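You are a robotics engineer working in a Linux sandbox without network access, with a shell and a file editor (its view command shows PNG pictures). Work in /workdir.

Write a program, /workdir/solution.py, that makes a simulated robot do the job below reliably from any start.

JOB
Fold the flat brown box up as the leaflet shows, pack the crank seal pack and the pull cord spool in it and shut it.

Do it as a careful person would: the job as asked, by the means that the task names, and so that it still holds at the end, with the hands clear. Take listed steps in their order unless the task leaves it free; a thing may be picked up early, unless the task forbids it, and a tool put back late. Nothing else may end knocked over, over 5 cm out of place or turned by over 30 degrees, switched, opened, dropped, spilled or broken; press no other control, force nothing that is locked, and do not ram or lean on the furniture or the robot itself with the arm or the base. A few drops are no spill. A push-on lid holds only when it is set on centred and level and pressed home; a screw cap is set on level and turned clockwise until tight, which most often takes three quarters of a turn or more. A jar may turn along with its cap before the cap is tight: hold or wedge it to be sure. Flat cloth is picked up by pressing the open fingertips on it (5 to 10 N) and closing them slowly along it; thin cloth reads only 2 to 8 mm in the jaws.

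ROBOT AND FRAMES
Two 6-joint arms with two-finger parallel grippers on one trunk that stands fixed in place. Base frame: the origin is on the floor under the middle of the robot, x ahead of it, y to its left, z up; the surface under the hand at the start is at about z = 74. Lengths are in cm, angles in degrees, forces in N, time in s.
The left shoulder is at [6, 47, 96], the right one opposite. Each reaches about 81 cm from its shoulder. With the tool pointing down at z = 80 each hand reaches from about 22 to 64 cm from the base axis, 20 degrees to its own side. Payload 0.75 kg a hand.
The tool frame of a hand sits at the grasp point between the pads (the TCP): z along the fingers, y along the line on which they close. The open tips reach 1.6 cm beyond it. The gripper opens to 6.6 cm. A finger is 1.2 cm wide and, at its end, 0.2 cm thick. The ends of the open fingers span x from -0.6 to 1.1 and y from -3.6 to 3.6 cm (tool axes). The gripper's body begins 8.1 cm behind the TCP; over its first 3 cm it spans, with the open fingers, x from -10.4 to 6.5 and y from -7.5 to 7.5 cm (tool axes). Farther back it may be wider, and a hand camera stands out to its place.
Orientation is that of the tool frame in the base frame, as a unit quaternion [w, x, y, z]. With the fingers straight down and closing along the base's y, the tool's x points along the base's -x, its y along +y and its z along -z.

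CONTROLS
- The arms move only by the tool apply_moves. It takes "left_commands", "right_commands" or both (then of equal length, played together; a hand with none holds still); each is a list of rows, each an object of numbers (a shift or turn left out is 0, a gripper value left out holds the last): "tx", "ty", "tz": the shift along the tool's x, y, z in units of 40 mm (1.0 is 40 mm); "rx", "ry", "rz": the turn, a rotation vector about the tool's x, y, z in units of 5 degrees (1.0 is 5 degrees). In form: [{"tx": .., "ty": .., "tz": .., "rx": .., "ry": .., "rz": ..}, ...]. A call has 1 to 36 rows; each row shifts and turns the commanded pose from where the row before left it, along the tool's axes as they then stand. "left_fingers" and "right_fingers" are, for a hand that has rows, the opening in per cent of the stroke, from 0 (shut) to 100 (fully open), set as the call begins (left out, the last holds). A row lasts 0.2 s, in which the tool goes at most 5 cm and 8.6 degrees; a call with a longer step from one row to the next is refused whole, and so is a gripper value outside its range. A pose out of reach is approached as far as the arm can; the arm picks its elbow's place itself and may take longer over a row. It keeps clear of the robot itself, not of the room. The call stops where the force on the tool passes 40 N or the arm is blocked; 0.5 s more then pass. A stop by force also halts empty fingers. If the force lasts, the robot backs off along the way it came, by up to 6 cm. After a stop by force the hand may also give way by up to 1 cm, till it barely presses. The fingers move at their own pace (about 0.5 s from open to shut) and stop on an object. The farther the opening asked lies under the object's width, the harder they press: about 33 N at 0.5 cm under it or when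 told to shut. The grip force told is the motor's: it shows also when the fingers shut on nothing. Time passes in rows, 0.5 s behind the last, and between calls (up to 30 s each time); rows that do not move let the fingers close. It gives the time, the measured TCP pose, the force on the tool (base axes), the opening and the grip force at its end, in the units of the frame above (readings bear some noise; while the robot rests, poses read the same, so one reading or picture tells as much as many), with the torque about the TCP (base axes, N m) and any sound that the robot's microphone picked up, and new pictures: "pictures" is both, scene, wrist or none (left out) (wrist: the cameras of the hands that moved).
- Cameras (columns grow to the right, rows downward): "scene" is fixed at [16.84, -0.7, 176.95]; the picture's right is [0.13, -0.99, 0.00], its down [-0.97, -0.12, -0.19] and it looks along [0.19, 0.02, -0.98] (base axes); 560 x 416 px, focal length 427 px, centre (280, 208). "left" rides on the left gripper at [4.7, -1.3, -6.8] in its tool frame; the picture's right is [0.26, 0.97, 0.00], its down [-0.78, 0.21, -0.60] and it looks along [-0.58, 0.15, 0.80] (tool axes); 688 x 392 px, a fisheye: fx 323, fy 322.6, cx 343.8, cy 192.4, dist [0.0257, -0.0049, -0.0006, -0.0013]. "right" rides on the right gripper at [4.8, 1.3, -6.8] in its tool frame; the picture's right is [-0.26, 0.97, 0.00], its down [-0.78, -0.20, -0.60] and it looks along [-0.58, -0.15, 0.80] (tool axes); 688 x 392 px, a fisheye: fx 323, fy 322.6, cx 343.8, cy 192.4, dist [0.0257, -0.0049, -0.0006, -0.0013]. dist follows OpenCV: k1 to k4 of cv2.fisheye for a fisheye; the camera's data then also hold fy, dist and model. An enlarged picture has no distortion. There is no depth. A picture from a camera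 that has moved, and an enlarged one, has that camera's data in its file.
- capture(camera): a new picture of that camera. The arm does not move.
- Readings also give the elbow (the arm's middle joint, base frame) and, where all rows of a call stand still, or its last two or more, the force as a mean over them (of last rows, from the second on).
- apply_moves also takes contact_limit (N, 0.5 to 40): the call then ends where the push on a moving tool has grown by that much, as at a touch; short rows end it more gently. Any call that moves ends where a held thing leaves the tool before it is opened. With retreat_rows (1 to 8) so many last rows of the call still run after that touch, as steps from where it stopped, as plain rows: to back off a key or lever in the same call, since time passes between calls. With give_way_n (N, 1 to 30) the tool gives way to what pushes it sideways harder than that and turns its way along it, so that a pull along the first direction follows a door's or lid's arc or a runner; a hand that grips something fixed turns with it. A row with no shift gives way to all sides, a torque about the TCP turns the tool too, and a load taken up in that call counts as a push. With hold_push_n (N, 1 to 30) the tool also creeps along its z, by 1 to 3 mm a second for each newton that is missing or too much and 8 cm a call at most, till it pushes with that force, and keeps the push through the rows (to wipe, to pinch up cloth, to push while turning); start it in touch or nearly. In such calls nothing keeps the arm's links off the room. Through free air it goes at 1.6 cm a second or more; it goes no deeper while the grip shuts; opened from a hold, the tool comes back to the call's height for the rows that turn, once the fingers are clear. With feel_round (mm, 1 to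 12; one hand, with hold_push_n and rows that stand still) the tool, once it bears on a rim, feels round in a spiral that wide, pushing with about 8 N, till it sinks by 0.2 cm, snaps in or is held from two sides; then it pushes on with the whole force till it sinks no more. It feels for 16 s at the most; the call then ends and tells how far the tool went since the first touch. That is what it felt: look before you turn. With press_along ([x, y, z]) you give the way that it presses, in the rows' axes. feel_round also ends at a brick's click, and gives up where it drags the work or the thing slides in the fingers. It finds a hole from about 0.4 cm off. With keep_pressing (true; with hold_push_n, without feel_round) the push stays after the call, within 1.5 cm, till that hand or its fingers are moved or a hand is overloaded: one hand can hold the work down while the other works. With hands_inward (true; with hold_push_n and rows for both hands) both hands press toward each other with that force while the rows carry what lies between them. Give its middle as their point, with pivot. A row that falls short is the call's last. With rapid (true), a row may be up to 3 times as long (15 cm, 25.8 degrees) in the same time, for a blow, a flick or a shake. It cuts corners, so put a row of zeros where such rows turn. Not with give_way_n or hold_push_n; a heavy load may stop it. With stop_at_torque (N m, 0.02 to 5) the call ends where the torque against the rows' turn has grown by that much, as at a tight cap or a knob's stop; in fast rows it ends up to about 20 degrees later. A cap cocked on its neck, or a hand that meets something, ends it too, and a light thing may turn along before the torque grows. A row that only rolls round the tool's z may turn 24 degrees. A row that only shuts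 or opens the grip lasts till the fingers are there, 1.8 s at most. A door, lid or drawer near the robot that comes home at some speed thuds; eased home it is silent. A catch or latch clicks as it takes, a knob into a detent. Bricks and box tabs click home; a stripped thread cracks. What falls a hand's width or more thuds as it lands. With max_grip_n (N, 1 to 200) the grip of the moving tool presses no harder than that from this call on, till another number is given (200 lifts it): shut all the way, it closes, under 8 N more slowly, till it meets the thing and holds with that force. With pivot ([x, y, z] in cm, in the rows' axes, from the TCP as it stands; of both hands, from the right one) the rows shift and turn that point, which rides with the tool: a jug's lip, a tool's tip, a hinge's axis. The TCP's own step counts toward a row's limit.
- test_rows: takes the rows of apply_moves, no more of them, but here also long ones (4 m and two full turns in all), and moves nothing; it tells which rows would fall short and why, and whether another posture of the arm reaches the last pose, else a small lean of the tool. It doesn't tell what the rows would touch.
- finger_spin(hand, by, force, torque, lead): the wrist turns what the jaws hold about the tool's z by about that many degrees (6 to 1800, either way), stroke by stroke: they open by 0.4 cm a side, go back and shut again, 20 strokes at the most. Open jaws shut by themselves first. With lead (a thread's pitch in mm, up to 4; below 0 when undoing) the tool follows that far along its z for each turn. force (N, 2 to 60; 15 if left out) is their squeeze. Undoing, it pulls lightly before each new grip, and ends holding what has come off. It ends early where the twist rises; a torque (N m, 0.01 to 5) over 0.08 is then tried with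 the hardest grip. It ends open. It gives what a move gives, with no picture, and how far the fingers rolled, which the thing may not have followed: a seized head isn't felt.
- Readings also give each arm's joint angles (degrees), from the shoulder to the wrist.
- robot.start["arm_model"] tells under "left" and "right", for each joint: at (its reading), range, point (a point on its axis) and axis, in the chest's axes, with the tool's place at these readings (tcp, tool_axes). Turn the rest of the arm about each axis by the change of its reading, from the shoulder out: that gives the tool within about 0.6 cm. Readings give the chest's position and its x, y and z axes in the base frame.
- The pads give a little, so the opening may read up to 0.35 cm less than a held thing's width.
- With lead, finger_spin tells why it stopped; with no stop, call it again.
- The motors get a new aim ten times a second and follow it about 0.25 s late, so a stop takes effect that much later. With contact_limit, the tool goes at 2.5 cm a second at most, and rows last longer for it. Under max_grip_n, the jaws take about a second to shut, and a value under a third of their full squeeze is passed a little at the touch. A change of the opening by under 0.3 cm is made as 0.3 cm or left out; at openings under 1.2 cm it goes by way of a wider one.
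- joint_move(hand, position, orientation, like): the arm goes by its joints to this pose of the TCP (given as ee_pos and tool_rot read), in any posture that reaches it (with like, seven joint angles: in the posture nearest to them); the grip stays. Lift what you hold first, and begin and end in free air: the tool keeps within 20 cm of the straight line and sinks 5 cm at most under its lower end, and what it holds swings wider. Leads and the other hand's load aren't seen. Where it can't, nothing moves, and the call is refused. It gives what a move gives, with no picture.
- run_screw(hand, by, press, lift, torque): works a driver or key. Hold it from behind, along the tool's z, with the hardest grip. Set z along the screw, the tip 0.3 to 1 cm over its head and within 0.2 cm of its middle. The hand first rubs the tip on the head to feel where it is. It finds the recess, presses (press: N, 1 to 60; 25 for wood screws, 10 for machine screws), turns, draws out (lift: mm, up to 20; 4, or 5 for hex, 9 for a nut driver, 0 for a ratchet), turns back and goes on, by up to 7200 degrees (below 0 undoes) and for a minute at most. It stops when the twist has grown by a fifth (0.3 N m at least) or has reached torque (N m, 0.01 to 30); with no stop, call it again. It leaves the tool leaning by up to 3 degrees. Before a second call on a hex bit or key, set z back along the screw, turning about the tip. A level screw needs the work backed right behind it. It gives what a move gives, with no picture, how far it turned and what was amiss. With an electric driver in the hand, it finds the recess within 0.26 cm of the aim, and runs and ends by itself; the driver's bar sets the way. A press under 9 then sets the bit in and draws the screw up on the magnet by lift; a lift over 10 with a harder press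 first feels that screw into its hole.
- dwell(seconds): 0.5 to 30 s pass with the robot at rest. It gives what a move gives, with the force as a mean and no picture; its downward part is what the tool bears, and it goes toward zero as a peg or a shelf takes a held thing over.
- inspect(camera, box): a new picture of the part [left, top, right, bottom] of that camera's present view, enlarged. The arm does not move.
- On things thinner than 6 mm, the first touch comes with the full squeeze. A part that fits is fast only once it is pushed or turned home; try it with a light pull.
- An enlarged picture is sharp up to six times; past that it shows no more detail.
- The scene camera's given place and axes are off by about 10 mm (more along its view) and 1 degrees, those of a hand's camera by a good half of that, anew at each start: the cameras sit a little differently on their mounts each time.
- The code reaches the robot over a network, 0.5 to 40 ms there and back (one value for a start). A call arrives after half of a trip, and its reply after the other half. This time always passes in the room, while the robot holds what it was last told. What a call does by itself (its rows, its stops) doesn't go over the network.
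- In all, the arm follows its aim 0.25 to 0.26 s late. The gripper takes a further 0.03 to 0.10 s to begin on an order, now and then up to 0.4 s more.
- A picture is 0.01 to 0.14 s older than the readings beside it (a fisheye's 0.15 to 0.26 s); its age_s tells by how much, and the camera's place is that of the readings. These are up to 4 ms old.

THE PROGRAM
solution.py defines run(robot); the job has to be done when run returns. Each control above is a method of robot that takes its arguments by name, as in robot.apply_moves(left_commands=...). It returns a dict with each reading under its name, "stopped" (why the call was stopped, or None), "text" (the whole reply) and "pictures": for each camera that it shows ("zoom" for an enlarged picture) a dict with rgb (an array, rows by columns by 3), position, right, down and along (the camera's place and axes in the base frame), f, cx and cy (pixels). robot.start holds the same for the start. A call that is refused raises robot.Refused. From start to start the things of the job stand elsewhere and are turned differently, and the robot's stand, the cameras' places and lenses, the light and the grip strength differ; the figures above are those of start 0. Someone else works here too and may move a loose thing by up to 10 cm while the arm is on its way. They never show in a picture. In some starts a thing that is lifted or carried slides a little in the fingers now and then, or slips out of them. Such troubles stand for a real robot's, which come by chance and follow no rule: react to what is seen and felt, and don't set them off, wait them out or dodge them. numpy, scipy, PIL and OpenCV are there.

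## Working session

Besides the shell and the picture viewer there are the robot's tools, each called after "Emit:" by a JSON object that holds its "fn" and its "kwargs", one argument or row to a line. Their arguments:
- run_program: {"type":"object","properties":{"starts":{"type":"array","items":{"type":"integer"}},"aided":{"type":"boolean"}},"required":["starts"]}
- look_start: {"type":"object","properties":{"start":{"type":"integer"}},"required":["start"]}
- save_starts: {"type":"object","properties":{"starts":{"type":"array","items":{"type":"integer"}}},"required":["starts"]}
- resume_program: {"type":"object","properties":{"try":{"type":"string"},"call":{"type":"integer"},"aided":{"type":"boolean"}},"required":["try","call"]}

Start 0 reads:
time_s: 0.0
left_ee_pos: [32.82, 13.25, 104.41]
left_tool_rot: [-0.004, 0.001, 1.0, 0.006]
left_contact_force: [0.2, 0.2, -0.7]
left_wrist_torque: [-0.03, 0.01, -0.01]
left_opening: 6.59
left_finger_force: 0.1
left_joint angles: [51.5, 14.9, 0.0, 73.4, 0.0, 92.6, 51.3]
left_elbow: [14.39, 36.48, 123.5]
right_ee_pos: [32.46, -14.22, 103.91]
right_tool_rot: [-0.003, 0.0, 1.0, -0.004]
right_contact_force: [1.4, -0.6, 0.2]
right_wrist_torque: [0.03, -0.01, -0.02]
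right_opening: 6.59
right_finger_force: 0.0
right_joint angles: [51.1, 12.6, 0.0, 77.6, -0.1, 90.4, 51.0]
right_elbow: [13.81, -37.4, 124.01]
chest position: [-0.0, 0.01, 96.0]
chest axes: [[1.0, 0.0, 0.0], [0.0, 1.0, 0.0], [0.0, 0.0, 1.0]]
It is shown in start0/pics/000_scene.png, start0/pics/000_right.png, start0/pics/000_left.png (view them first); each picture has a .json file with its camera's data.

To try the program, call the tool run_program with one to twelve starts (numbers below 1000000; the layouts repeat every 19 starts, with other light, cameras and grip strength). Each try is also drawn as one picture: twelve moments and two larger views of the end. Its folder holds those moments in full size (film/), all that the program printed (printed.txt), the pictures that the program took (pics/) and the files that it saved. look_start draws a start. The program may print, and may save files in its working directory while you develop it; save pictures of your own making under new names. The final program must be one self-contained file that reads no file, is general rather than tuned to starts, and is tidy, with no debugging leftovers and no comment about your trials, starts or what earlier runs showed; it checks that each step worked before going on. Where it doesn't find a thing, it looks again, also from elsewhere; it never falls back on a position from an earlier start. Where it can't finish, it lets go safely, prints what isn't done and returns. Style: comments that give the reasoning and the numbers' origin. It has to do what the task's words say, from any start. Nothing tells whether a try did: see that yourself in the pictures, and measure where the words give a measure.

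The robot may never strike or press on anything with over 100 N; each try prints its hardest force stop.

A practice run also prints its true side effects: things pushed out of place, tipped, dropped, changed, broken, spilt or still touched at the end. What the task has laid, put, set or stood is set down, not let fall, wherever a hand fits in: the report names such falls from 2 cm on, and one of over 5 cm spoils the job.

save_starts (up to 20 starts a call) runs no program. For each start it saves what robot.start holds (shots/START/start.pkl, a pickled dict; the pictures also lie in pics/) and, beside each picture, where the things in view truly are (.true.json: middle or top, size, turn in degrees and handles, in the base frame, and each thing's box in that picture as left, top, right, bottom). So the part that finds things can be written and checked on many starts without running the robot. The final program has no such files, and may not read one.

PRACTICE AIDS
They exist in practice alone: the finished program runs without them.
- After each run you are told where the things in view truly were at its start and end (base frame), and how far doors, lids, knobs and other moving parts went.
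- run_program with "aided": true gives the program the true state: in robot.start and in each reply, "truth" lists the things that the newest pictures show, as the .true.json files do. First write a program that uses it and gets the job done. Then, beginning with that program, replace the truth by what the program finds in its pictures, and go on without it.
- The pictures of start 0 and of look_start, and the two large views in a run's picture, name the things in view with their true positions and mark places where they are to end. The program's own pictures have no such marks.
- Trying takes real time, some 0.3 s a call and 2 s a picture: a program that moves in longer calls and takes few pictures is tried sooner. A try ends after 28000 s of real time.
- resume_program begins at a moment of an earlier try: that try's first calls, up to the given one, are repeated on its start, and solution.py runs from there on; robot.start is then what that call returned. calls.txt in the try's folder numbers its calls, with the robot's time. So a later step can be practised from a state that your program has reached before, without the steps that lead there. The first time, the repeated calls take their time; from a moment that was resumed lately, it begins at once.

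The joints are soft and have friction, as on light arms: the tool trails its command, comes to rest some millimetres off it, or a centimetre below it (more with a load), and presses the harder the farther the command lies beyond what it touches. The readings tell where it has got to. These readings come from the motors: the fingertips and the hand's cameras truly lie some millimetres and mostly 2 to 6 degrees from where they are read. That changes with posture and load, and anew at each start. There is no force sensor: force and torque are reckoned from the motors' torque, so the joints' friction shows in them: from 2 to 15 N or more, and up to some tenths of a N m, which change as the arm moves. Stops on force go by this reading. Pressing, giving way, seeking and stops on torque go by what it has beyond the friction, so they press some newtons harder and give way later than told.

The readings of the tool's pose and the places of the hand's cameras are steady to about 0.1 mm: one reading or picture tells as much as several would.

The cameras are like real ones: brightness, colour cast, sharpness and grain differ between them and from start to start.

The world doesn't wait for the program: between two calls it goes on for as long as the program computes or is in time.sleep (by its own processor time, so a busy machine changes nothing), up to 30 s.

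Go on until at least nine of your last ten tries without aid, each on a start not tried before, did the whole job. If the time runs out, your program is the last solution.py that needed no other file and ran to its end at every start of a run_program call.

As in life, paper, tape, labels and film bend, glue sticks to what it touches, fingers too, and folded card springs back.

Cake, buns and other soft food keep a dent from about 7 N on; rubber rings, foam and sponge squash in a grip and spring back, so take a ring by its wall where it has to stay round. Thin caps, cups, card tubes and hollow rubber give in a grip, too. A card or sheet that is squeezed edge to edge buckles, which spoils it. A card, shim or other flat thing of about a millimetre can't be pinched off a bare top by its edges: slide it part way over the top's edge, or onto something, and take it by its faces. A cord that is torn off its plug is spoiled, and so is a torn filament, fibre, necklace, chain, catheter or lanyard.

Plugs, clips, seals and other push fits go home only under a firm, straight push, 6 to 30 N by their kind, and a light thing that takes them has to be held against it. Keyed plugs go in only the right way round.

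```bash
cd /workdir; ls -laR . | head -50; for f in start0/pics/*.json; do echo $f; cat $f; echo; done; nproc; free -g; python3 -V; pip list 2>/dev/null
```

```text
.:
total 16
drwxr-xr-x  4 agent agent 4096 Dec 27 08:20 .
drwxr-xr-x 22 root  root  4096 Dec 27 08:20 ..
drwxr-xr-x  2 agent agent 4096 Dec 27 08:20 pics
drwxr-xr-x  3 agent agent 4096 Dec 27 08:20 start0

./pics:
total 8
drwxr-xr-x 2 agent agent 4096 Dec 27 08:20 .
drwxr-xr-x 4 agent agent 4096 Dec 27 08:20 ..

./start0:
total 12
drwxr-xr-x 3 agent agent 4096 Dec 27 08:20 .
drwxr-xr-x 4 agent agent 4096 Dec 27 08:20 ..
drwxr-xr-x 2 agent agent 4096 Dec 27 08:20 pics

./start0/pics:
total 1104
drwxr-xr-x 2 agent agent   4096 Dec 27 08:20 .
drwxr-xr-x 3 agent agent   4096 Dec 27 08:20 ..
-rw-r--r-- 1 agent agent    270 Jan  1  1970 000_left.json
-rw-r--r-- 1 agent agent 427123 Jan  1  1970 000_left.png
-rw-r--r-- 1 agent agent    276 Jan  1  1970 000_right.json
-rw-r--r-- 1 agent agent 363822 Jan  1  1970 000_right.png
-rw-r--r-- 1 agent agent    194 Jan  1  1970 000_scene.json
-rw-r--r-- 1 agent agent 313416 Jan  1  1970 000_scene.png
start0/pics/000_left.json
{"position": [28.09, 11.89, 111.24], "right": [-0.253, 0.9674, 0.014], "down": [0.7813, 0.1958, 0.5927], "along": [0.5705, 0.161, -0.8054], "f": 323.0, "cx": 343.8, "cy": 192.4, "fy": 322.6, "dist": [0.0257, -0.0049, -0.0006, -0.0013], "model": "fisheye", "age_s": 0.25}
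start0/pics/000_right.json
{"position": [27.86, -12.8, 110.63], "right": [0.2558, 0.9666, -0.0102], "down": [0.7784, -0.1997, 0.5952], "along": [0.5733, -0.1602, -0.8036], "f": 323.0, "cx": 343.8, "cy": 192.4, "fy": 322.6, "dist": [0.0257, -0.0049, -0.0006, -0.0013], "model": "fisheye", "age_s": 0.207}
start0/pics/000_scene.json
{"position": [16.84, -0.7, 176.95], "right": [0.1262, -0.992, 0.0], "down": [-0.9734, -0.1239, -0.1926], "along": [0.1911, 0.0243, -0.9813], "f": 426.6, "cx": 280.0, "cy": 208.0, "age_s": 0.025}
2
               total        used        free      shared  buff/cache   available
Mem:               3           0           3           0           0           3
Swap:              0           0           0
Python 3.13.15
```

View /workdir/start0/pics/000_scene.png

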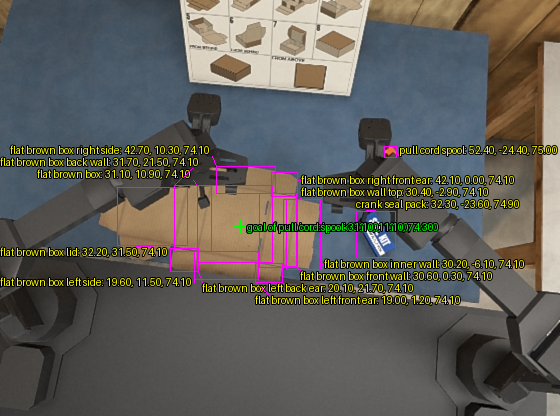

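View /workdir/start0/pics/000_right.png

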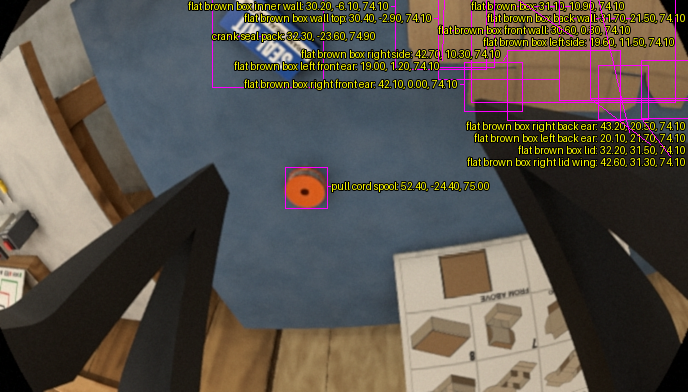

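View /workdir/start0/pics/000_left.png

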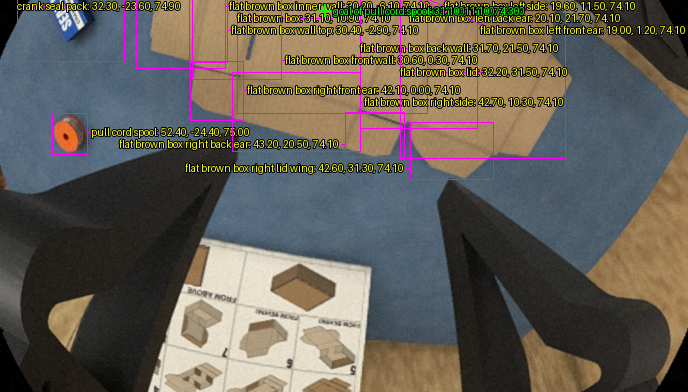

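Emit:
{"fn": "save_starts", "kwargs": {
  "starts": [0,1,2,3,4,5,6,7,8,9,10,11,12,13,14,15,16,17,18]
}}

```text
shots/0: start.pkl, pics/000_scene.true.json, pics/000_right.true.json, pics/000_left.true.json
shots/1: start.pkl, pics/000_scene.true.json, pics/000_right.true.json, pics/000_left.true.json
shots/2: start.pkl, pics/000_scene.true.json, pics/000_right.true.json, pics/000_left.true.json
shots/3: start.pkl, pics/000_scene.true.json, pics/000_right.true.json, pics/000_left.true.json
shots/4: start.pkl, pics/000_scene.true.json, pics/000_right.true.json, pics/000_left.true.json
shots/5: start.pkl, pics/000_scene.true.json, pics/000_right.true.json, pics/000_left.true.json
shots/6: start.pkl, pics/000_scene.true.json, pics/000_right.true.json, pics/000_left.true.json
shots/7: start.pkl, pics/000_scene.true.json, pics/000_right.true.json, pics/000_left.true.json
shots/8: start.pkl, pics/000_scene.true.json, pics/000_right.true.json, pics/000_left.true.json
shots/9: start.pkl, pics/000_scene.true.json, pics/000_right.true.json, pics/000_left.true.json
shots/10: start.pkl, pics/000_scene.true.json, pics/000_right.true.json, pics/000_left.true.json
shots/11: start.pkl, pics/000_scene.true.json, pics/000_right.true.json, pics/000_left.true.json
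shots/12: start.pkl, pics/000_scene.true.json, pics/000_right.true.json, pics/000_left.true.json
shots/13: start.pkl, pics/000_scene.true.json, pics/000_right.true.json, pics/000_left.true.json
shots/14: start.pkl, pics/000_scene.true.json, pics/000_right.true.json, pics/000_left.true.json
shots/15: start.pkl, pics/000_scene.true.json, pics/000_right.true.json, pics/000_left.true.json
shots/16: start.pkl, pics/000_scene.true.json, pics/000_right.true.json, pics/000_left.true.json
shots/17: start.pkl, pics/000_scene.true.json, pics/000_right.true.json, pics/000_left.true.json
shots/18: start.pkl, pics/000_scene.true.json, pics/000_right.true.json, pics/000_left.true.json
```

```bash
cd /workdir; ls shots/0 shots/0/pics; cat shots/0/pics/000_scene.true.json; python3 -c "
import pickle
d=pickle.load(open('shots/0/start.pkl','rb'))
for k,v in d.items():
    if k!='pictures': print(k,':',v)
print(d['pictures'].keys())
"
```

```text
shots/0:
pics
start.pkl

shots/0/pics:
000_left.json
000_left.png
000_left.true.json
000_right.json
000_right.png
000_right.true.json
000_scene.json
000_scene.png
000_scene.true.json
{"time_s": 0.0, "things": [{"name": "flat brown box", "centre": [31.1, 10.9, 74.1], "size": [17.3, 15.3, 0.3], "yaw": -3.0, "tilt": 0, "foot_top_z": [74.0, 74.3], "box": [197, 185, 272, 262]}, {"name": "crank seal pack", "centre": [32.3, -23.6, 74.9], "size": [10.0, 5.0, 1.8], "yaw": -144.0, "tilt": 0, "foot_top_z": [74.0, 75.8], "box": [356, 211, 395, 257]}, {"name": "flat brown box inside", "top": [31.1, 11.1, 74.3], "size": [14.6, 11.6], "yaw": -3.0}, {"name": "pull cord spool", "centre": [52.4, -24.4, 75.0], "size": [5.2, 5.2, 2.0], "yaw": -159.0, "tilt": 0, "foot_top_z": [74.0, 76.0], "box": [384, 146, 396, 157]}, {"name": "flat brown box inner wall", "centre":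 [30.2, -6.1, 74.1], "handles": [[30.1, -8.2, 74.1]], "moves": "turns", "axis": [-1.0, 0.05, 0.0], "pivot": [30.4, -3.2, 74.1], "now": -0.0, "shut_open": [90.0, 0.0], "box": [286, 199, 320, 269]}, {"name": "flat brown box back wall", "centre": [31.7, 21.5, 74.1], "moves": "turns", "axis": [1.0, -0.05, 0.0], "pivot": [31.5, 18.5, 74.1], "now": -0.0, "shut_open": [90.0, 0.0], "box": [174, 185, 211, 251]}, {"name": "flat brown box wall top", "centre": [30.4, -2.9, 74.1], "moves": "turns", "axis": [-1.0, 0.05, 0.0], "pivot": [30.4, -2.6, 74.1], "now": -0.0, "shut_open": [90.0, 0.0], "box": [283, 199, 297, 266]}, {"name": "flat brown box right side", "centre": [42.7, 10.3, 74.1], "moves": "turns", "axis": [-0.05, -1.0, 0.0], "pivot": [39.8, 10.4, 74.1], "now": -0.0, "shut_open": [90.0, 0.0], "box": [216, 166, 275, 193]}, {"name": "flat brown box right back ear", "centre": [43.2, 20.5, 74.1], "handles": [[42.9, 22.8, 74.1]], "moves": "turns", "axis": [1.0, -0.05, 0.0], "pivot": [43.1, 17.6, 74.1], "now": 0.0, "shut_open": [90.0, 0.0]}, {"name": "flat brown box front wall", "centre": [30.6, 0.3, 74.1], "moves": "turns", "axis": [-1.0, 0.05, 0.0], "pivot": [30.7, 3.2, 74.1], "now": -0.0, "shut_open": [90.0, 0.0], "box": [259, 193, 296, 267]}, {"name": "flat brown box left side", "centre": [19.6, 11.5, 74.1], "moves": "turns", "axis": [0.05, 1.0, 0.0], "pivot": [22.5, 11.3, 74.1], "now": -0.0, "shut_open": [90.0, 0.0], "box": [194, 251, 258, 279]}, {"name": "flat brown box left back ear", "centre": [20.1, 21.7, 74.1], "handles": [[21.4, 23.9, 74.1]], "moves": "turns", "axis": [1.0, -0.05, 0.0], "pivot": [19.9, 18.8, 74.1], "now": 0.0, "shut_open": [90.0, 0.0], "box": [170, 248, 198, 271]}, {"name": "flat brown box right front ear", "centre": [42.1, 0.0, 74.1], "handles": [[41.6,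 -2.2, 74.1]], "moves": "turns", "axis": [-1.0, 0.05, 0.0], "pivot": [42.3, 3.0, 74.1], "now": -0.0, "shut_open": [90.0, 0.0], "box": [271, 172, 297, 196]}, {"name": "flat brown box lid", "centre": [32.2, 31.5, 74.1], "moves": "turns", "axis": [1.0, -0.05, 0.0], "pivot": [31.8, 24.3, 74.1], "now": 0.0, "shut_open": [90.0, 0.0], "box": [117, 187, 187, 245]}, {"name": "flat brown box left front ear", "centre": [19.0, 1.2, 74.1], "handles": [[20.1, -1.1, 74.1]], "moves": "turns", "axis": [-1.0, 0.05, 0.0], "pivot": [19.1, 4.2, 74.1], "now": -0.0, "shut_open": [90.0, 0.0], "box": [255, 263, 282, 282]}, {"name": "flat brown box right lid wing", "centre": [42.6, 31.3, 74.1], "handles": [[44.7, 32.6, 74.1]], "moves": "turns", "axis": [-0.05, -1.0, 0.0], "pivot": [40.4, 31.1, 74.1], "now": 0.0, "shut_open": [90.0, 0.0]}]}stopped : None
text : time_s: 0.0
left_ee_pos: [32.82, 13.25, 104.41]
left_tool_rot: [-0.004, 0.001, 1.0, 0.006]
left_contact_force: [0.2, 0.2, -0.7]
left_wrist_torque: [-0.03, 0.01, -0.01]
left_opening: 6.59
left_finger_force: 0.1
left_joint angles: [51.5, 14.9, 0.0, 73.4, 0.0, 92.6, 51.3]
left_elbow: [14.39, 36.48, 123.5]
right_ee_pos: [32.46, -14.22, 103.91]
right_tool_rot: [-0.003, 0.0, 1.0, -0.004]
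right_contact_force: [1.4, -0.6, 0.2]
right_wrist_torque: [0.03, -0.01, -0.02]
right_opening: 6.59
right_finger_force: 0.0
right_joint angles: [51.1, 12.6, 0.0, 77.6, -0.1, 90.4, 51.0]
right_elbow: [13.81, -37.4, 124.01]
chest position: [-0.0, 0.01, 96.0]
chest axes: [[1.0, 0.0, 0.0], [0.0, 1.0, 0.0], [0.0, 0.0, 1.0]]
time_s : 0.0
left_ee_pos : [32.82, 13.25, 104.41]
left_tool_rot : [-0.004, 0.001, 1.0, 0.006]
left_contact_force : [0.2, 0.2, -0.7]
left_wrist_torque : [-0.03, 0.01, -0.01]
left_opening : 6.59
left_finger_force : 0.1
left_joint angles : [51.5, 14.9, 0.0, 73.4, 0.0, 92.6, 51.3]
left_elbow : [14.39, 36.48, 123.5]
right_ee_pos : [32.46, -14.22, 103.91]
right_tool_rot : [-0.003, 0.0, 1.0, -0.004]
right_contact_force : [1.4, -0.6, 0.2]
right_wrist_torque : [0.03, -0.01, -0.02]
right_opening : 6.59
right_finger_force : 0.0
right_joint angles : [51.1, 12.6, 0.0, 77.6, -0.1, 90.4, 51.0]
right_elbow : [13.81, -37.4, 124.01]
chest position : [-0.0, 0.01, 96.0]
chest axes : [[1.0, 0.0, 0.0], [0.0, 1.0, 0.0], [0.0, 0.0, 1.0]]
arm_model : {'left': {'at': [51.5, 14.86, 0.0, 73.4, 0.04, 92.65, 51.34], 'range': [[-175.0, 175.0], [-104.0, 70.0], [0.0, 0.0], [2.0, 178.0], [-175.0, 175.0], [-105.0, 126.0], [-175.0, 175.0]], 'point': [[6.0, 47.0, -4.81], [6.0, 47.0, 0.0], [6.0, 47.0, 0.0], [14.37, 36.48, 27.47], [26.82, 20.83, 28.08], [33.04, 13.01, 28.38], [32.93, 13.14, 17.91]], 'axis': [[0.0, 0.0, -1.0], [0.7826, 0.6226, 0.0], [0.0, 0.0, 0.0], [0.7826, 0.6226, 0.0], [-0.6223, 0.7822, -0.0304], [0.7826, 0.6226, -0.0006], [0.0103, -0.012, 0.9999]], 'slides': [False, False, False, False, False, False, False], 'tcp': [32.84, 13.25, 8.41], 'tool_axes': [[-1.0, 0.0019, 0.0096], [0.002, 0.9999, 0.0119], [-0.0095, 0.012, -0.9999]]}, 'right': {'at': [51.14, 12.59, 0.0, 77.59, -0.07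, 90.45, 51.05], 'range': [[-175.0, 175.0], [-104.0, 70.0], [0.0, 0.0], [2.0, 178.0], [-175.0, 175.0], [-105.0, 126.0], [-175.0, 175.0]], 'point': [[6.0, -47.0, -4.8], [6.0, -47.0, 0.0], [6.0, -47.0, 0.0], [13.75, -37.38, 27.98], [26.3, -21.81, 27.92], [32.57, -14.02, 27.88], [32.51, -14.12, 17.41]], 'axis': [[0.0, 0.0, 1.0], [-0.7787, 0.6274, 0.0], [0.0, 0.0, 0.0], [-0.7787, 0.6274, 0.0], [0.6274, 0.7787, -0.0032], [-0.7787, 0.6274, -0.0012], [-0.006, -0.0094, -0.9999]], 'slides': [False, False, False, False, False, False, False], 'tcp': [32.46, -14.21, 7.91], 'tool_axes': [[-1.0, -0.0008, 0.0052], [-0.0008, 1.0, -0.0094], [-0.0052, -0.0094, -0.9999]]}}
dict_keys(['scene', 'right', 'left'])
```

```bash
cd /workdir; python3 -c "
from PIL import Image
ims=[Image.open(f'shots/{i}/pics/000_scene.png') for i in range(19)]
for k in range(0,19,9):
    W=Image.new('RGB',(560*3,416*3))
    for j,im in enumerate(ims[k:k+9]): W.paste(im,(560*(j%3),416*(j//3)))
    W.save(f'pics/m{k}.png')
"
```

```text
(no output)
```

View /workdir/pics/m0.png

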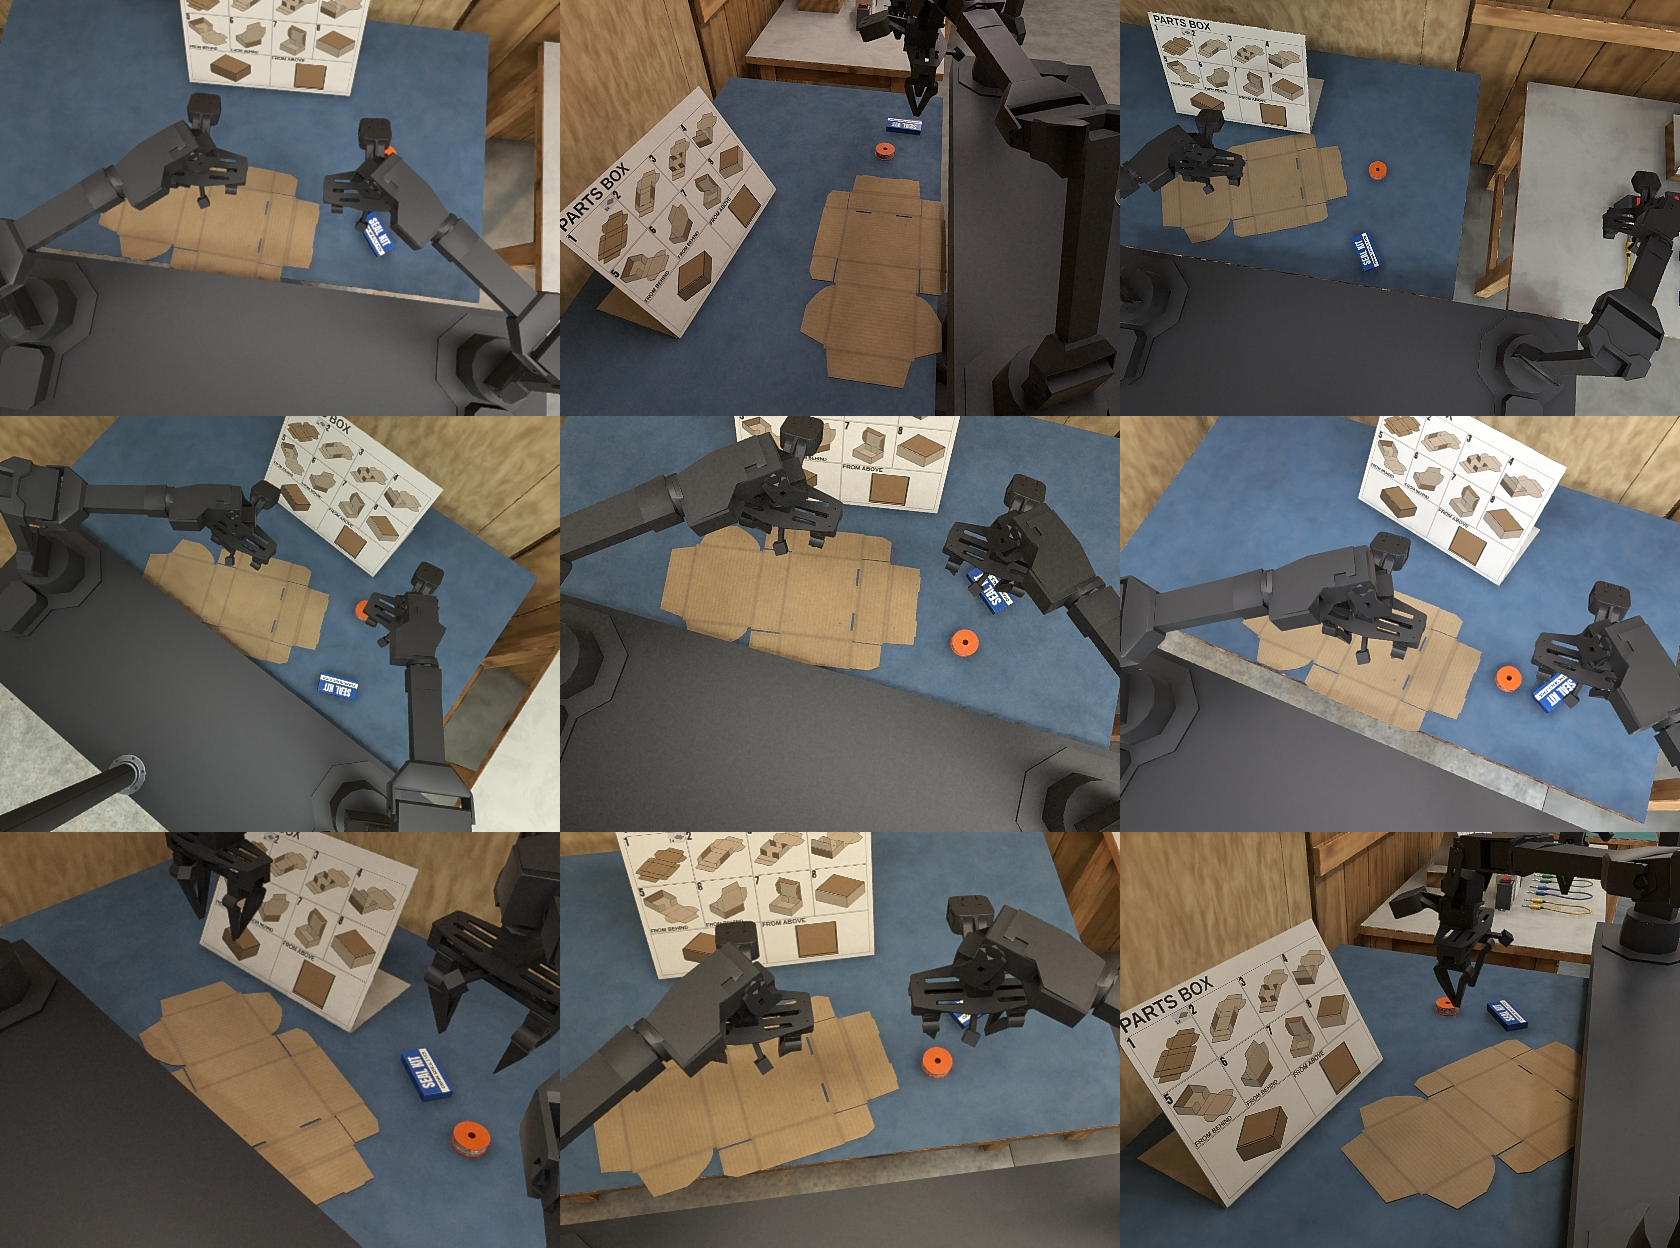

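View /workdir/pics/m9.png

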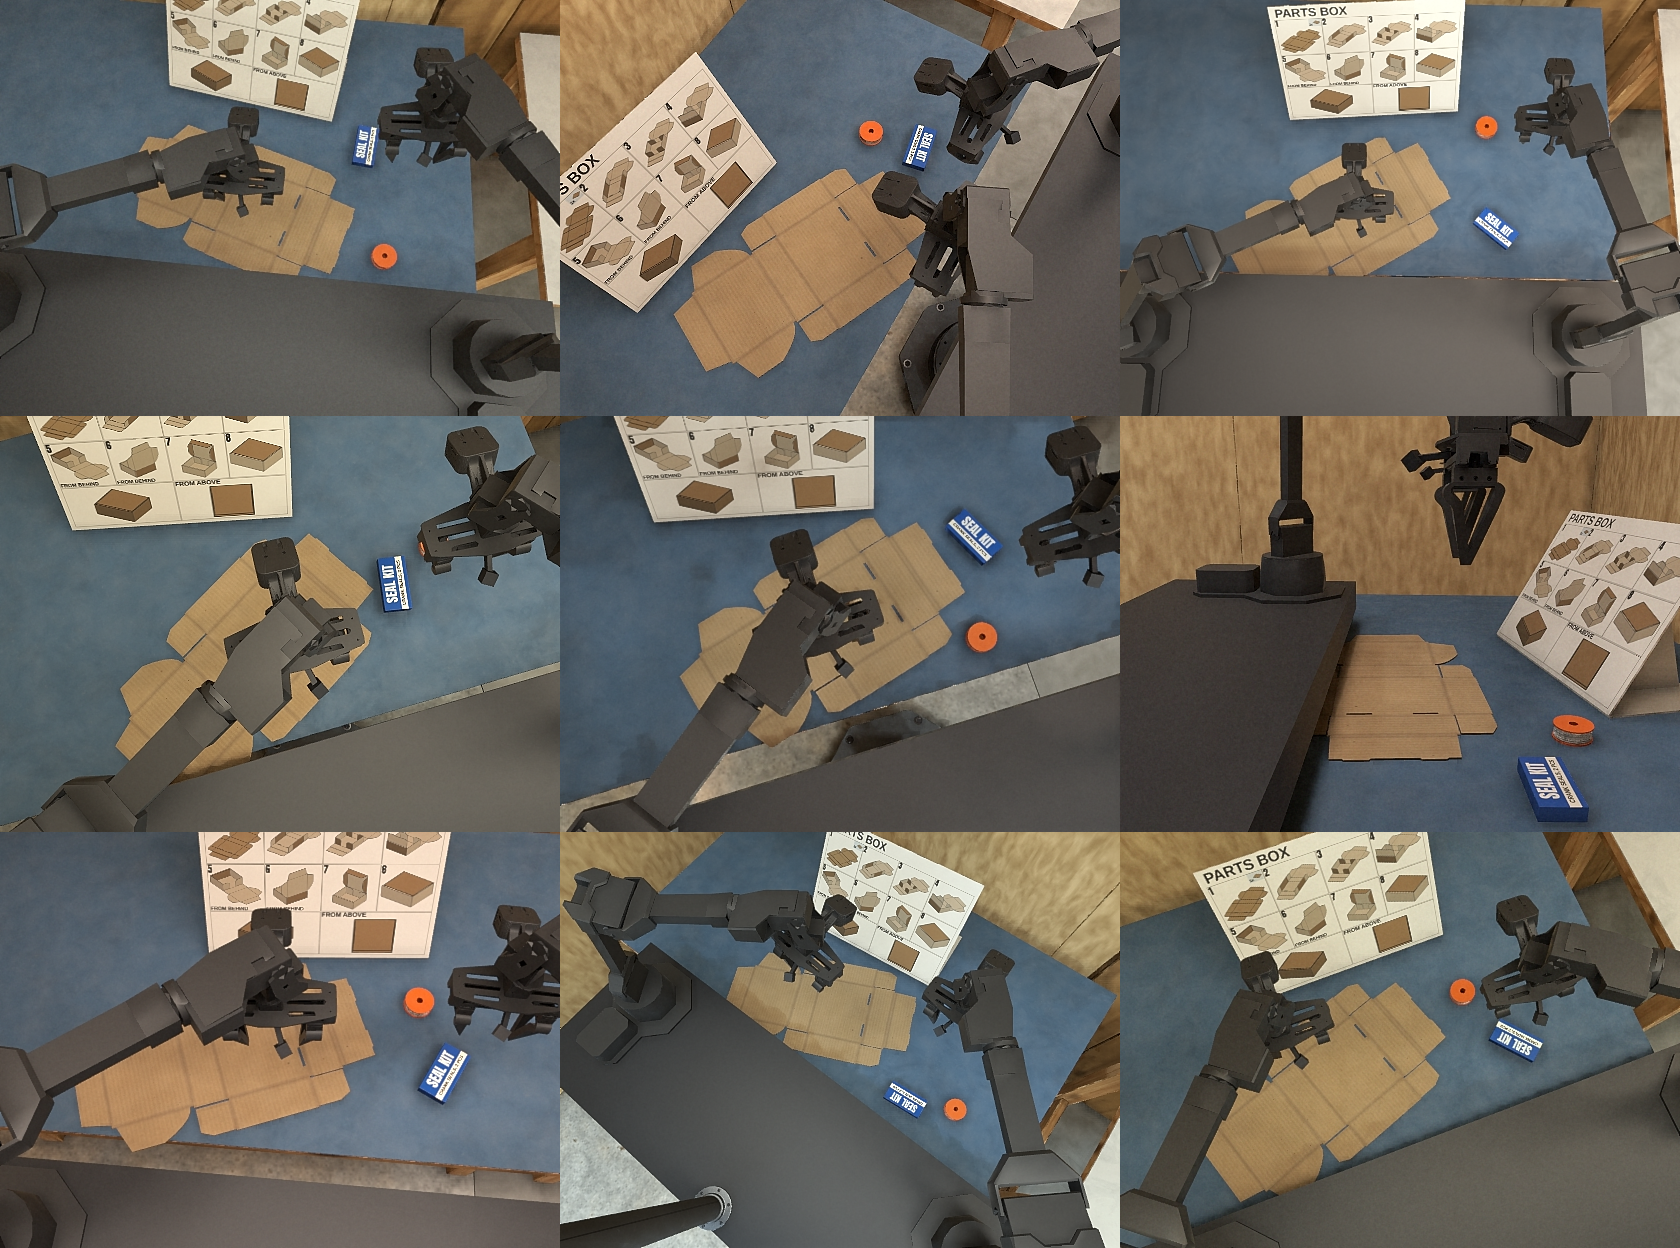

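```bash
cd /workdir; python3 -c "
import json,pickle
names=set()
for i in range(19):
    d=pickle.load(open(f'shots/{i}/start.pkl','rb'))
    T={}
    for c in ['scene','left','right']:
        for t in json.load(open(f'shots/{i}/pics/000_{c}.true.json'))['things']:
            T[t['name']]=t; names.add(t['name'])
    b=T['flat brown box'];p=T.get('crank seal pack',{});s=T.get('pull cord spool',{})
    print(i,b['centre'],b['size'],b['yaw'],'|',p.get('centre'),p.get('size'),p.get('yaw'),'|',s.get('centre'),s.get('size'),'|',d['left_ee_pos'],d['right_ee_pos'],d['chest position'],d['arm_model']['left']['point'][1],[round(x) for x in d['pictures']['scene']['position']])
print(names)
"
```

```text
0 [31.1, 10.9, 74.1] [17.3, 15.3, 0.3] -3.0 | [32.3, -23.6, 74.9] [10.0, 5.0, 1.8] -144.0 | [52.4, -24.4, 75.0] [5.2, 5.2, 2.0] | [32.82, 13.25, 104.41] [32.46, -14.22, 103.91] [-0.0, 0.01, 96.0] [6.0, 47.0, 0.0] [17, -1, 177]
1 [32.0, 11.5, 74.1] [17.3, 15.3, 0.3] 2.0 | [30.2, -30.9, 74.9] [10.0, 5.0, 1.8] -1.0 | [34.4, -18.1, 75.0] [5.2, 5.2, 2.0] | [28.49, 5.68, 106.93] [34.65, -23.41, 107.25] [-0.0, 0.01, 96.01] [6.0, 47.0, 0.0] [30, 73, 148]
2 [44.1, 25.6, 74.1] [17.3, 15.3, 0.3] 21.0 | [28.1, -4.4, 74.9] [10.0, 5.0, 1.8] 32.0 | [52.5, -3.3, 75.0] [5.2, 5.2, 2.0] | [34.23, 28.66, 100.94] [37.76, -64.19, 95.77] [-0.01, 0.0, 96.01] [6.0, 47.0, 0.0] [5, -16, 197]
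3 [30.8, 4.0, 74.1] [17.3, 15.3, 0.3] 22.0 | [26.7, -27.8, 74.9] [10.0, 5.0, 1.8] 113.0 | [47.9, -21.7, 75.0] [5.2, 5.2, 2.0] | [34.67, 7.08, 98.56] [40.6, -28.01, 97.26] [-0.02, -0.0, 96.01] [6.0, 47.0, 0.0] [16, -17, 173]
4 [33.0, 7.2, 74.1] [17.3, 15.3, 0.3] 9.0 | [44.0, -25.8, 74.9] [10.0, 5.0, 1.8] 48.0 | [31.3, -23.2, 75.0] [5.2, 5.2, 2.0] | [33.66, 11.1, 104.83] [37.19, -19.09, 98.01] [0.01, -0.02, 96.0] [6.0, 47.0, 0.0] [9, -5, 173]
5 [37.3, 10.1, 74.1] [17.3, 15.3, 0.3] -1.0 | [42.9, -27.1, 74.9] [10.0, 5.0, 1.8] 149.0 | [41.2, -16.9, 75.0] [5.2, 5.2, 2.0] | [28.18, 6.96, 107.12] [34.95, -22.94, 102.55] [0.02, 0.01, 95.99] [6.0, 47.0, 0.0] [9, -7, 170]
6 [28.7, 2.8, 74.1] [17.3, 15.3, 0.3] -16.0 | [52.1, -11.7, 74.9] [10.0, 5.0, 1.8] 59.0 | [45.9, -24.3, 75.0] [5.2, 5.2, 2.0] | [27.82, 8.38, 106.26] [32.47, -26.51, 106.03] [-0.01, -0.02, 96.0] [6.0, 47.0, 0.0] [-10, -44, 146]
7 [39.4, 12.2, 74.1] [17.3, 15.3, 0.3] 11.0 | [49.7, -25.6, 74.9] [10.0, 5.0, 1.8] -62.0 | [38.9, -16.1, 75.0] [5.2, 5.2, 2.0] | [32.81, 13.38, 103.97] [32.76, -13.42, 104.68] [-0.01, -0.0, 95.99] [6.0, 47.0, 0.0] [4, 7, 170]
8 [28.1, 8.7, 74.1] [17.3, 15.3, 0.3] -37.0 | [34.2, -18.2, 74.9] [10.0, 5.0, 1.8] -53.0 | [47.6, -17.6, 75.0] [5.2, 5.2, 2.0] | [38.2, 16.96, 98.53] [26.58, -11.61, 107.57] [-0.01, 0.01, 95.99] [6.0, 47.0, 0.0] [24, 86, 135]
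9 [34.0, -1.9, 74.1] [17.3, 15.3, 0.3] -17.0 | [52.0, -24.9, 74.9] [10.0, 5.0, 1.8] -6.0 | [25.4, -29.8, 75.0] [5.2, 5.2, 2.0] | [28.93, 0.7, 94.51] [35.24, -28.03, 104.37] [0.0, 0.01, 96.0] [6.0, 47.0, 0.0] [0, -9, 170]
10 [47.7, 7.9, 74.1] [17.3, 15.3, 0.3] -23.0 | [43.1, -22.4, 74.9] [10.0, 5.0, 1.8] 102.0 | [54.1, -19.8, 75.0] [5.2, 5.2, 2.0] | [27.63, 8.82, 106.7] [32.68, -13.58, 102.03] [-0.01, 0.01, 96.02] [6.0, 47.0, 0.0] [30, 32, 175]
11 [35.0, 1.1, 74.1] [17.3, 15.3, 0.3] 30.0 | [30.7, -30.8, 74.9] [10.0, 5.0, 1.8] -128.0 | [56.2, -28.8, 75.0] [5.2, 5.2, 2.0] | [28.91, 1.05, 94.46] [44.24, -35.87, 101.16] [-0.0, 0.0, 95.98] [6.0, 47.0, 0.0] [5, -7, 209]
12 [38.0, 4.9, 74.1] [17.3, 15.3, 0.3] 31.0 | [41.0, -20.0, 74.9] [10.0, 5.0, 1.8] -10.0 | [46.1, -29.5, 75.0] [5.2, 5.2, 2.0] | [28.86, 3.12, 106.27] [35.66, -21.86, 106.31] [0.01, 0.0, 96.01] [6.0, 47.0, 0.0] [19, 8, 177]
13 [42.2, 2.8, 74.1] [17.3, 15.3, 0.3] 15.0 | [49.2, -23.1, 74.9] [10.0, 5.0, 1.8] -154.0 | [30.8, -18.2, 75.0] [5.2, 5.2, 2.0] | [34.13, 9.39, 101.6] [34.72, -23.26, 105.42] [-0.0, -0.0, 96.01] [6.0, 47.0, 0.0] [22, 10, 175]
14 [26.8, 15.3, 74.1] [17.3, 15.3, 0.3] 3.0 | [44.5, -11.4, 74.9] [10.0, 5.0, 1.8] 90.0 | [51.0, 2.1, 75.0] [5.2, 5.2, 2.0] | [37.32, 27.49, 99.63] [34.18, -9.0, 100.71] [0.01, 0.01, 95.99] [6.0, 47.0, 0.0] [29, -64, 107]
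15 [42.8, 15.9, 74.1] [17.3, 15.3, 0.3] 21.0 | [39.6, -17.5, 74.9] [10.0, 5.0, 1.8] -28.0 | [53.0, -13.1, 75.0] [5.2, 5.2, 2.0] | [33.39, 11.81, 101.72] [38.24, -17.07, 97.93] [0.02, -0.01, 96.01] [6.0, 47.0, 0.0] [6, 5, 170]
16 [36.3, 8.7, 74.1] [17.3, 15.3, 0.3] 24.0 | [26.2, -19.9, 74.9] [10.0, 5.0, 1.8] 95.0 | [31.7, -31.3, 75.0] [5.2, 5.2, 2.0] | [27.66, 8.67, 106.45] [37.08, -19.37, 103.18] [0.0, -0.0, 95.99] [6.0, 47.0, 0.0] [5, -18, 173]
17 [37.0, 15.9, 74.1] [17.3, 15.3, 0.3] 20.0 | [30.3, -18.8, 74.9] [10.0, 5.0, 1.8] 41.0 | [44.1, -12.3, 75.0] [5.2, 5.2, 2.0] | [39.06, 21.78, 97.01] [32.29, -14.56, 101.86] [-0.01, -0.0, 96.0] [6.0, 47.0, 0.0] [14, 10, 175]
18 [28.3, -0.2, 74.1] [17.3, 15.3, 0.3] -16.0 | [28.8, -37.7, 74.9] [10.0, 5.0, 1.8] 62.0 | [48.5, -20.9, 75.0] [5.2, 5.2, 2.0] | [35.05, 5.07, 99.38] [42.89, -41.19, 102.18] [0.02, -0.0, 96.01] [6.0, 47.0, 0.0] [6, -11, 177]
{'flat brown box left lid wing', 'flat brown box', 'flat brown box front wall', 'flat brown box left front ear', 'crank seal pack', 'flat brown box right lid wing', 'flat brown box right front ear', 'pull cord spool', 'flat brown box lid flap', 'flat brown box back wall', 'flat brown box lid', 'flat brown box left back ear', 'leaflet', 'flat brown box inside', 'flat brown box inner wall', 'flat brown box left side', 'flat brown box right back ear', 'flat brown box wall top', 'flat brown box right side'}
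```

```bash
cd /workdir; cat > solution.py <<'E'
def run(robot):
    r=robot.inspect(camera='scene',box=[0,80,220,340])
    r=robot.inspect(camera='scene',box=[0,150,110,260])
    r=robot.inspect(camera='scene',box=[60,120,170,230])
    r=robot.inspect(camera='scene',box=[30,210,140,320])
    r=robot.inspect(camera='scene',box=[110,100,220,240])
    r=robot.inspect(camera='scene',box=[220,160,400,400])
    print(r['text']); print({k:v for k,v in r['pictures']['zoom'].items() if k!='rgb'}, r['pictures']['zoom']['rgb'].shape)
    print(dir(robot))
E
```

```text
(no output)
```

Emit:
{"fn": "run_program", "kwargs": {
  "starts": [1],
  "aided": true
}}

```text
start 1: the program ran to its end; ended at 0 s after 6 calls; force stops 0; side effects: none; picture: runs/002_start1/film.png
truly, at the start (base frame, cm): flat brown box middle [32.0, 11.5, 74.1], turned 2.0 degrees; crank seal pack middle [30.2, -30.9, 74.9], turned -1.0 degrees; flat brown box inside top [32.0, 11.6, 74.3], turned 2.0 degrees; pull cord spool middle [34.4, -18.1, 75.0], turned -73.0 degrees; flat brown box front wall middle [32.4, 0.9, 74.1], turned to -0.0 degrees (shut 90.0, open 0.0); flat brown box wall top middle [32.4, -2.3, 74.1], turned to -0.0 degrees (shut 90.0, open 0.0); flat brown box left front ear middle [20.8, 0.9, 74.1], turned to -0.0 degrees (shut 90.0, open 0.0); flat brown box left side middle [20.5, 11.1, 74.1], turned to -0.0 degrees (shut 90.0, open 0.0); flat brown box inner wall middle [32.5, -5.5, 74.1], turned to -0.0 degrees (shut 90.0, open 0.0); flat brown box right front ear middle [43.9, 1.5, 74.1], turned to -0.0 degrees (shut 90.0, open 0.0); flat brown box right side middle [43.6, 11.8, 74.1], turned to -0.0 degrees (shut 90.0, open 0.0); flat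 brown box back wall middle [31.7, 22.0, 74.1], turned to -0.0 degrees (shut 90.0, open 0.0); flat brown box left back ear middle [20.2, 21.4, 74.1], turned to 0.0 degrees (shut 90.0, open 0.0); flat brown box right back ear middle [43.3, 22.1, 74.1], turned to 0.0 degrees (shut 90.0, open 0.0); flat brown box lid middle [31.4, 32.1, 74.1], turned to 0.0 degrees (shut 90.0, open 0.0); flat brown box left lid wing middle [21.0, 32.1, 74.1], turned to 0.0 degrees (shut 90.0, open 0.0)
truly, at the end (base frame, cm): flat brown box middle [32.0, 11.5, 74.1], turned 2.0 degrees; crank seal pack middle [30.2, -30.9, 74.9], turned -1.0 degrees; flat brown box inside top [32.0, 11.6, 74.3], turned 2.0 degrees; pull cord spool middle [34.4, -18.1, 75.0], turned -73.0 degrees; flat brown box front wall middle [32.4, 0.9, 74.1], turned to -0.0 degrees (shut 90.0, open 0.0); flat brown box wall top middle [32.4, -2.3, 74.1], turned to -0.0 degrees (shut 90.0, open 0.0); flat brown box left front ear middle [20.8, 0.9, 74.1], turned to -0.0 degrees (shut 90.0, open 0.0); flat brown box left side middle [20.5, 11.1, 74.1], turned to -0.0 degrees (shut 90.0, open 0.0); flat brown box inner wall middle [32.5, -5.5, 74.1], turned to -0.0 degrees (shut 90.0, open 0.0); flat brown box right front ear middle [43.9, 1.5, 74.1], turned to -0.0 degrees (shut 90.0, open 0.0); flat brown box right side middle [43.6, 11.8, 74.1], turned to -0.0 degrees (shut 90.0, open 0.0); flat brown box back wall middle [31.7, 22.0, 74.1], turned to -0.0 degrees (shut 90.0, open 0.0); flat brown box left back ear middle [20.2, 21.4, 74.1], turned to 0.0 degrees (shut 90.0, open 0.0); flat brown box right back ear middle [43.3, 22.1, 74.1], turned to 0.0 degrees (shut 90.0, open 0.0); flat brown box lid middle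 [31.4, 32.1, 74.1], turned to 0.0 degrees (shut 90.0, open 0.0); flat brown box left lid wing middle [21.0, 32.1, 74.1], turned to 0.0 degrees (shut 90.0, open 0.0)
truly, parts that move: flat brown box front wall turns from 90 (shut) to 0 (open) degrees: -0 at the start, -0 to -0 on the way, -0 at the end; flat brown box wall top turns from 90 (shut) to 0 (open) degrees: -0 at the start, -0 to -0 on the way, -0 at the end; flat brown box left front ear turns from 90 (shut) to 0 (open) degrees: -0 at the start, -0 to -0 on the way, -0 at the end; flat brown box left side turns from 90 (shut) to 0 (open) degrees: -0 at the start, -0 to -0 on the way, -0 at the end; flat brown box inner wall turns from 90 (shut) to 0 (open) degrees: -0 at the start, -0 to -0 on the way, -0 at the end; flat brown box right front ear turns from 90 (shut) to 0 (open) degrees: -0 at the start, -0 to -0 on the way, -0 at the end; flat brown box right side turns from 90 (shut) to 0 (open) degrees: -0 at the start, -0 to -0 on the way, -0 at the end; flat brown box back wall turns from 90 (shut) to 0 (open) degrees: -0 at the start, -0 to -0 on the way, -0 at the end
1.73 times; it has an f, cx and cy of its own
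{'position': array([ 29.56,  73.13, 148.28]), 'right': array([-0.9833, -0.1819,  0.    ]), 'down': array([-0.1329,  0.7185, -0.6828]), 'along': array([ 0.1242, -0.6714, -0.7306]), 'f': 724.0, 'cx': 228.0, 'cy': 83.2, 'age_s': 0.021} (416, 560, 3)
['Refused', '__class__', '__delattr__', '__dict__', '__dir__', '__doc__', '__eq__', '__firstlineno__', '__format__', '__ge__', '__getattr__', '__getattribute__', '__getstate__', '__gt__', '__hash__', '__init__', '__init_subclass__', '__le__', '__lt__', '__module__', '__ne__', '__new__', '__reduce__', '__reduce_ex__', '__repr__', '__setattr__', '__sizeof__', '__static_attributes__', '__str__', '__subclasshook__', '__weakref__', '_answer', '_n', 'start']
```

```bash
cd /workdir; ls -R runs/002_start1; cat runs/002_start1/calls.txt; python3 -c "
from PIL import Image
import glob
fs=sorted(glob.glob('runs/002_start1/pics/*zoom*.png'))
W=Image.new('RGB',(560*3,416*2))
for j,f in enumerate(fs): W.paste(Image.open(f),(560*(j%3),416*(j//3)))
W.save('pics/z.png')
"
```

```text
runs/002_start1:
calls.txt
film
film.png
pics
printed.txt
solution.py

runs/002_start1/film:
00_0s.png
01_0s.png
02_0s.png
03_0s.png
04_0s.png
05_0s.png
06_0s.png
07_0s.png
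08_0s.png
09_0s.png
10_0s.png
11_0s.png

runs/002_start1/pics:
000_left.json
000_left.png
000_right.json
000_right.png
000_scene.json
000_scene.png
001_zoom.json
001_zoom.png
002_zoom.json
002_zoom.png
003_zoom.json
003_zoom.png
004_zoom.json
004_zoom.png
005_zoom.json
005_zoom.png
006_zoom.json
006_zoom.png
1 0.1 s inspect
2 0.1 s inspect
3 0.2 s inspect
4 0.2 s inspect
5 0.2 s inspect
6 0.3 s inspect
```

View /workdir/pics/z.png

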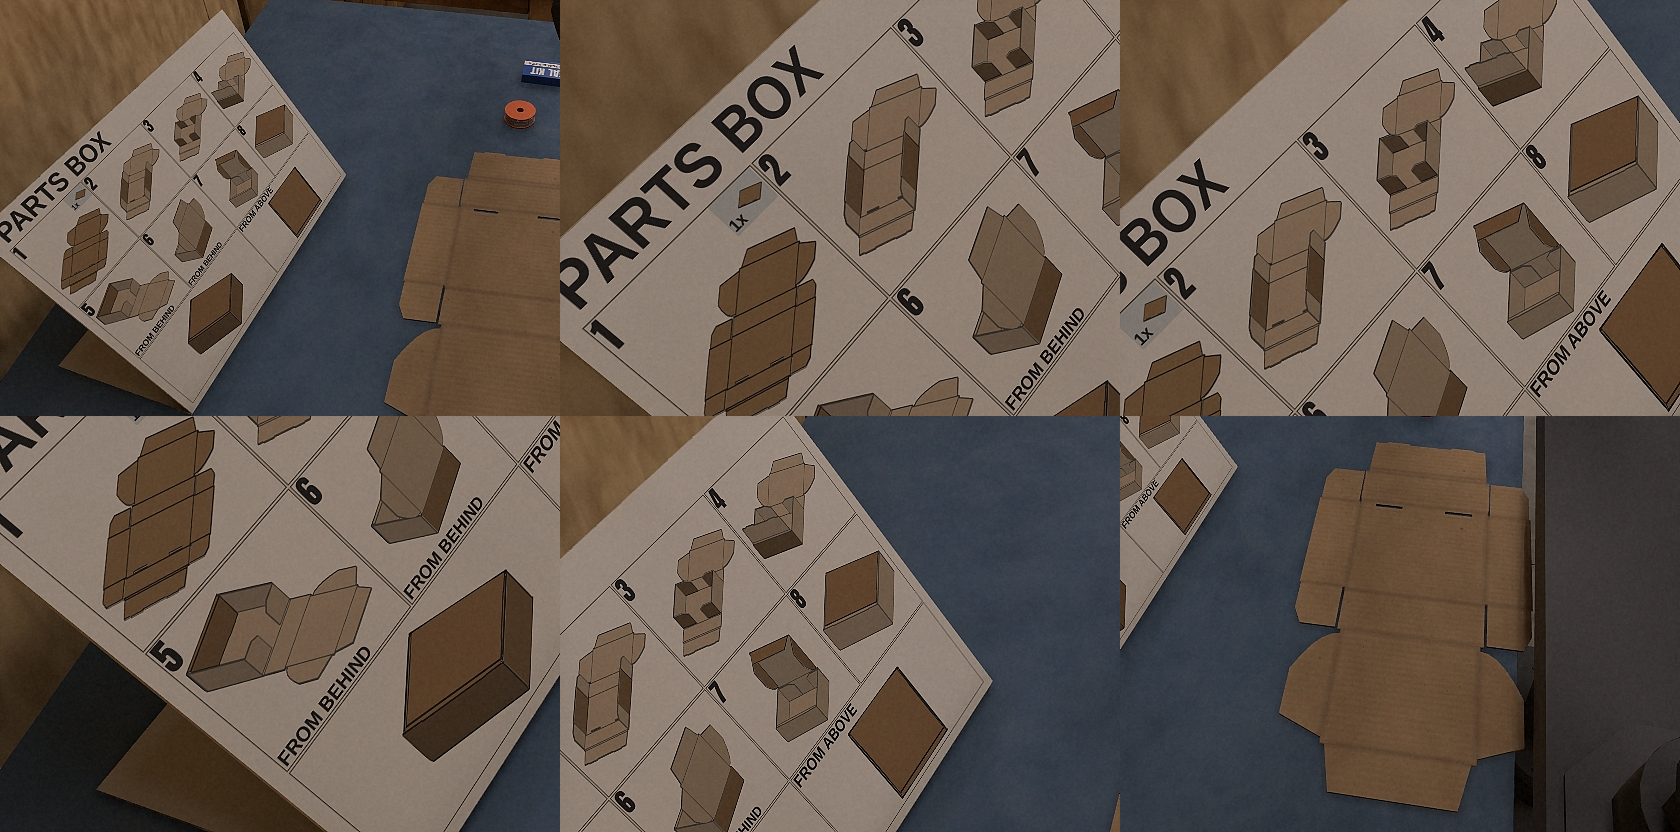

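```bash
cd /workdir; cat > solution.py <<'E'
def run(robot):
    for b in [[75,20,150,75],[135,5,210,60],[185,0,260,50],[235,0,300,45],[85,70,160,125],[135,55,210,110],[190,40,265,95],[235,30,310,85],[130,100,220,165],[230,75,320,140]]:
        r=robot.inspect(camera='scene',box=b)
    for t in robot.start['truth']: print(t)
E
```

```text
(no output)
```

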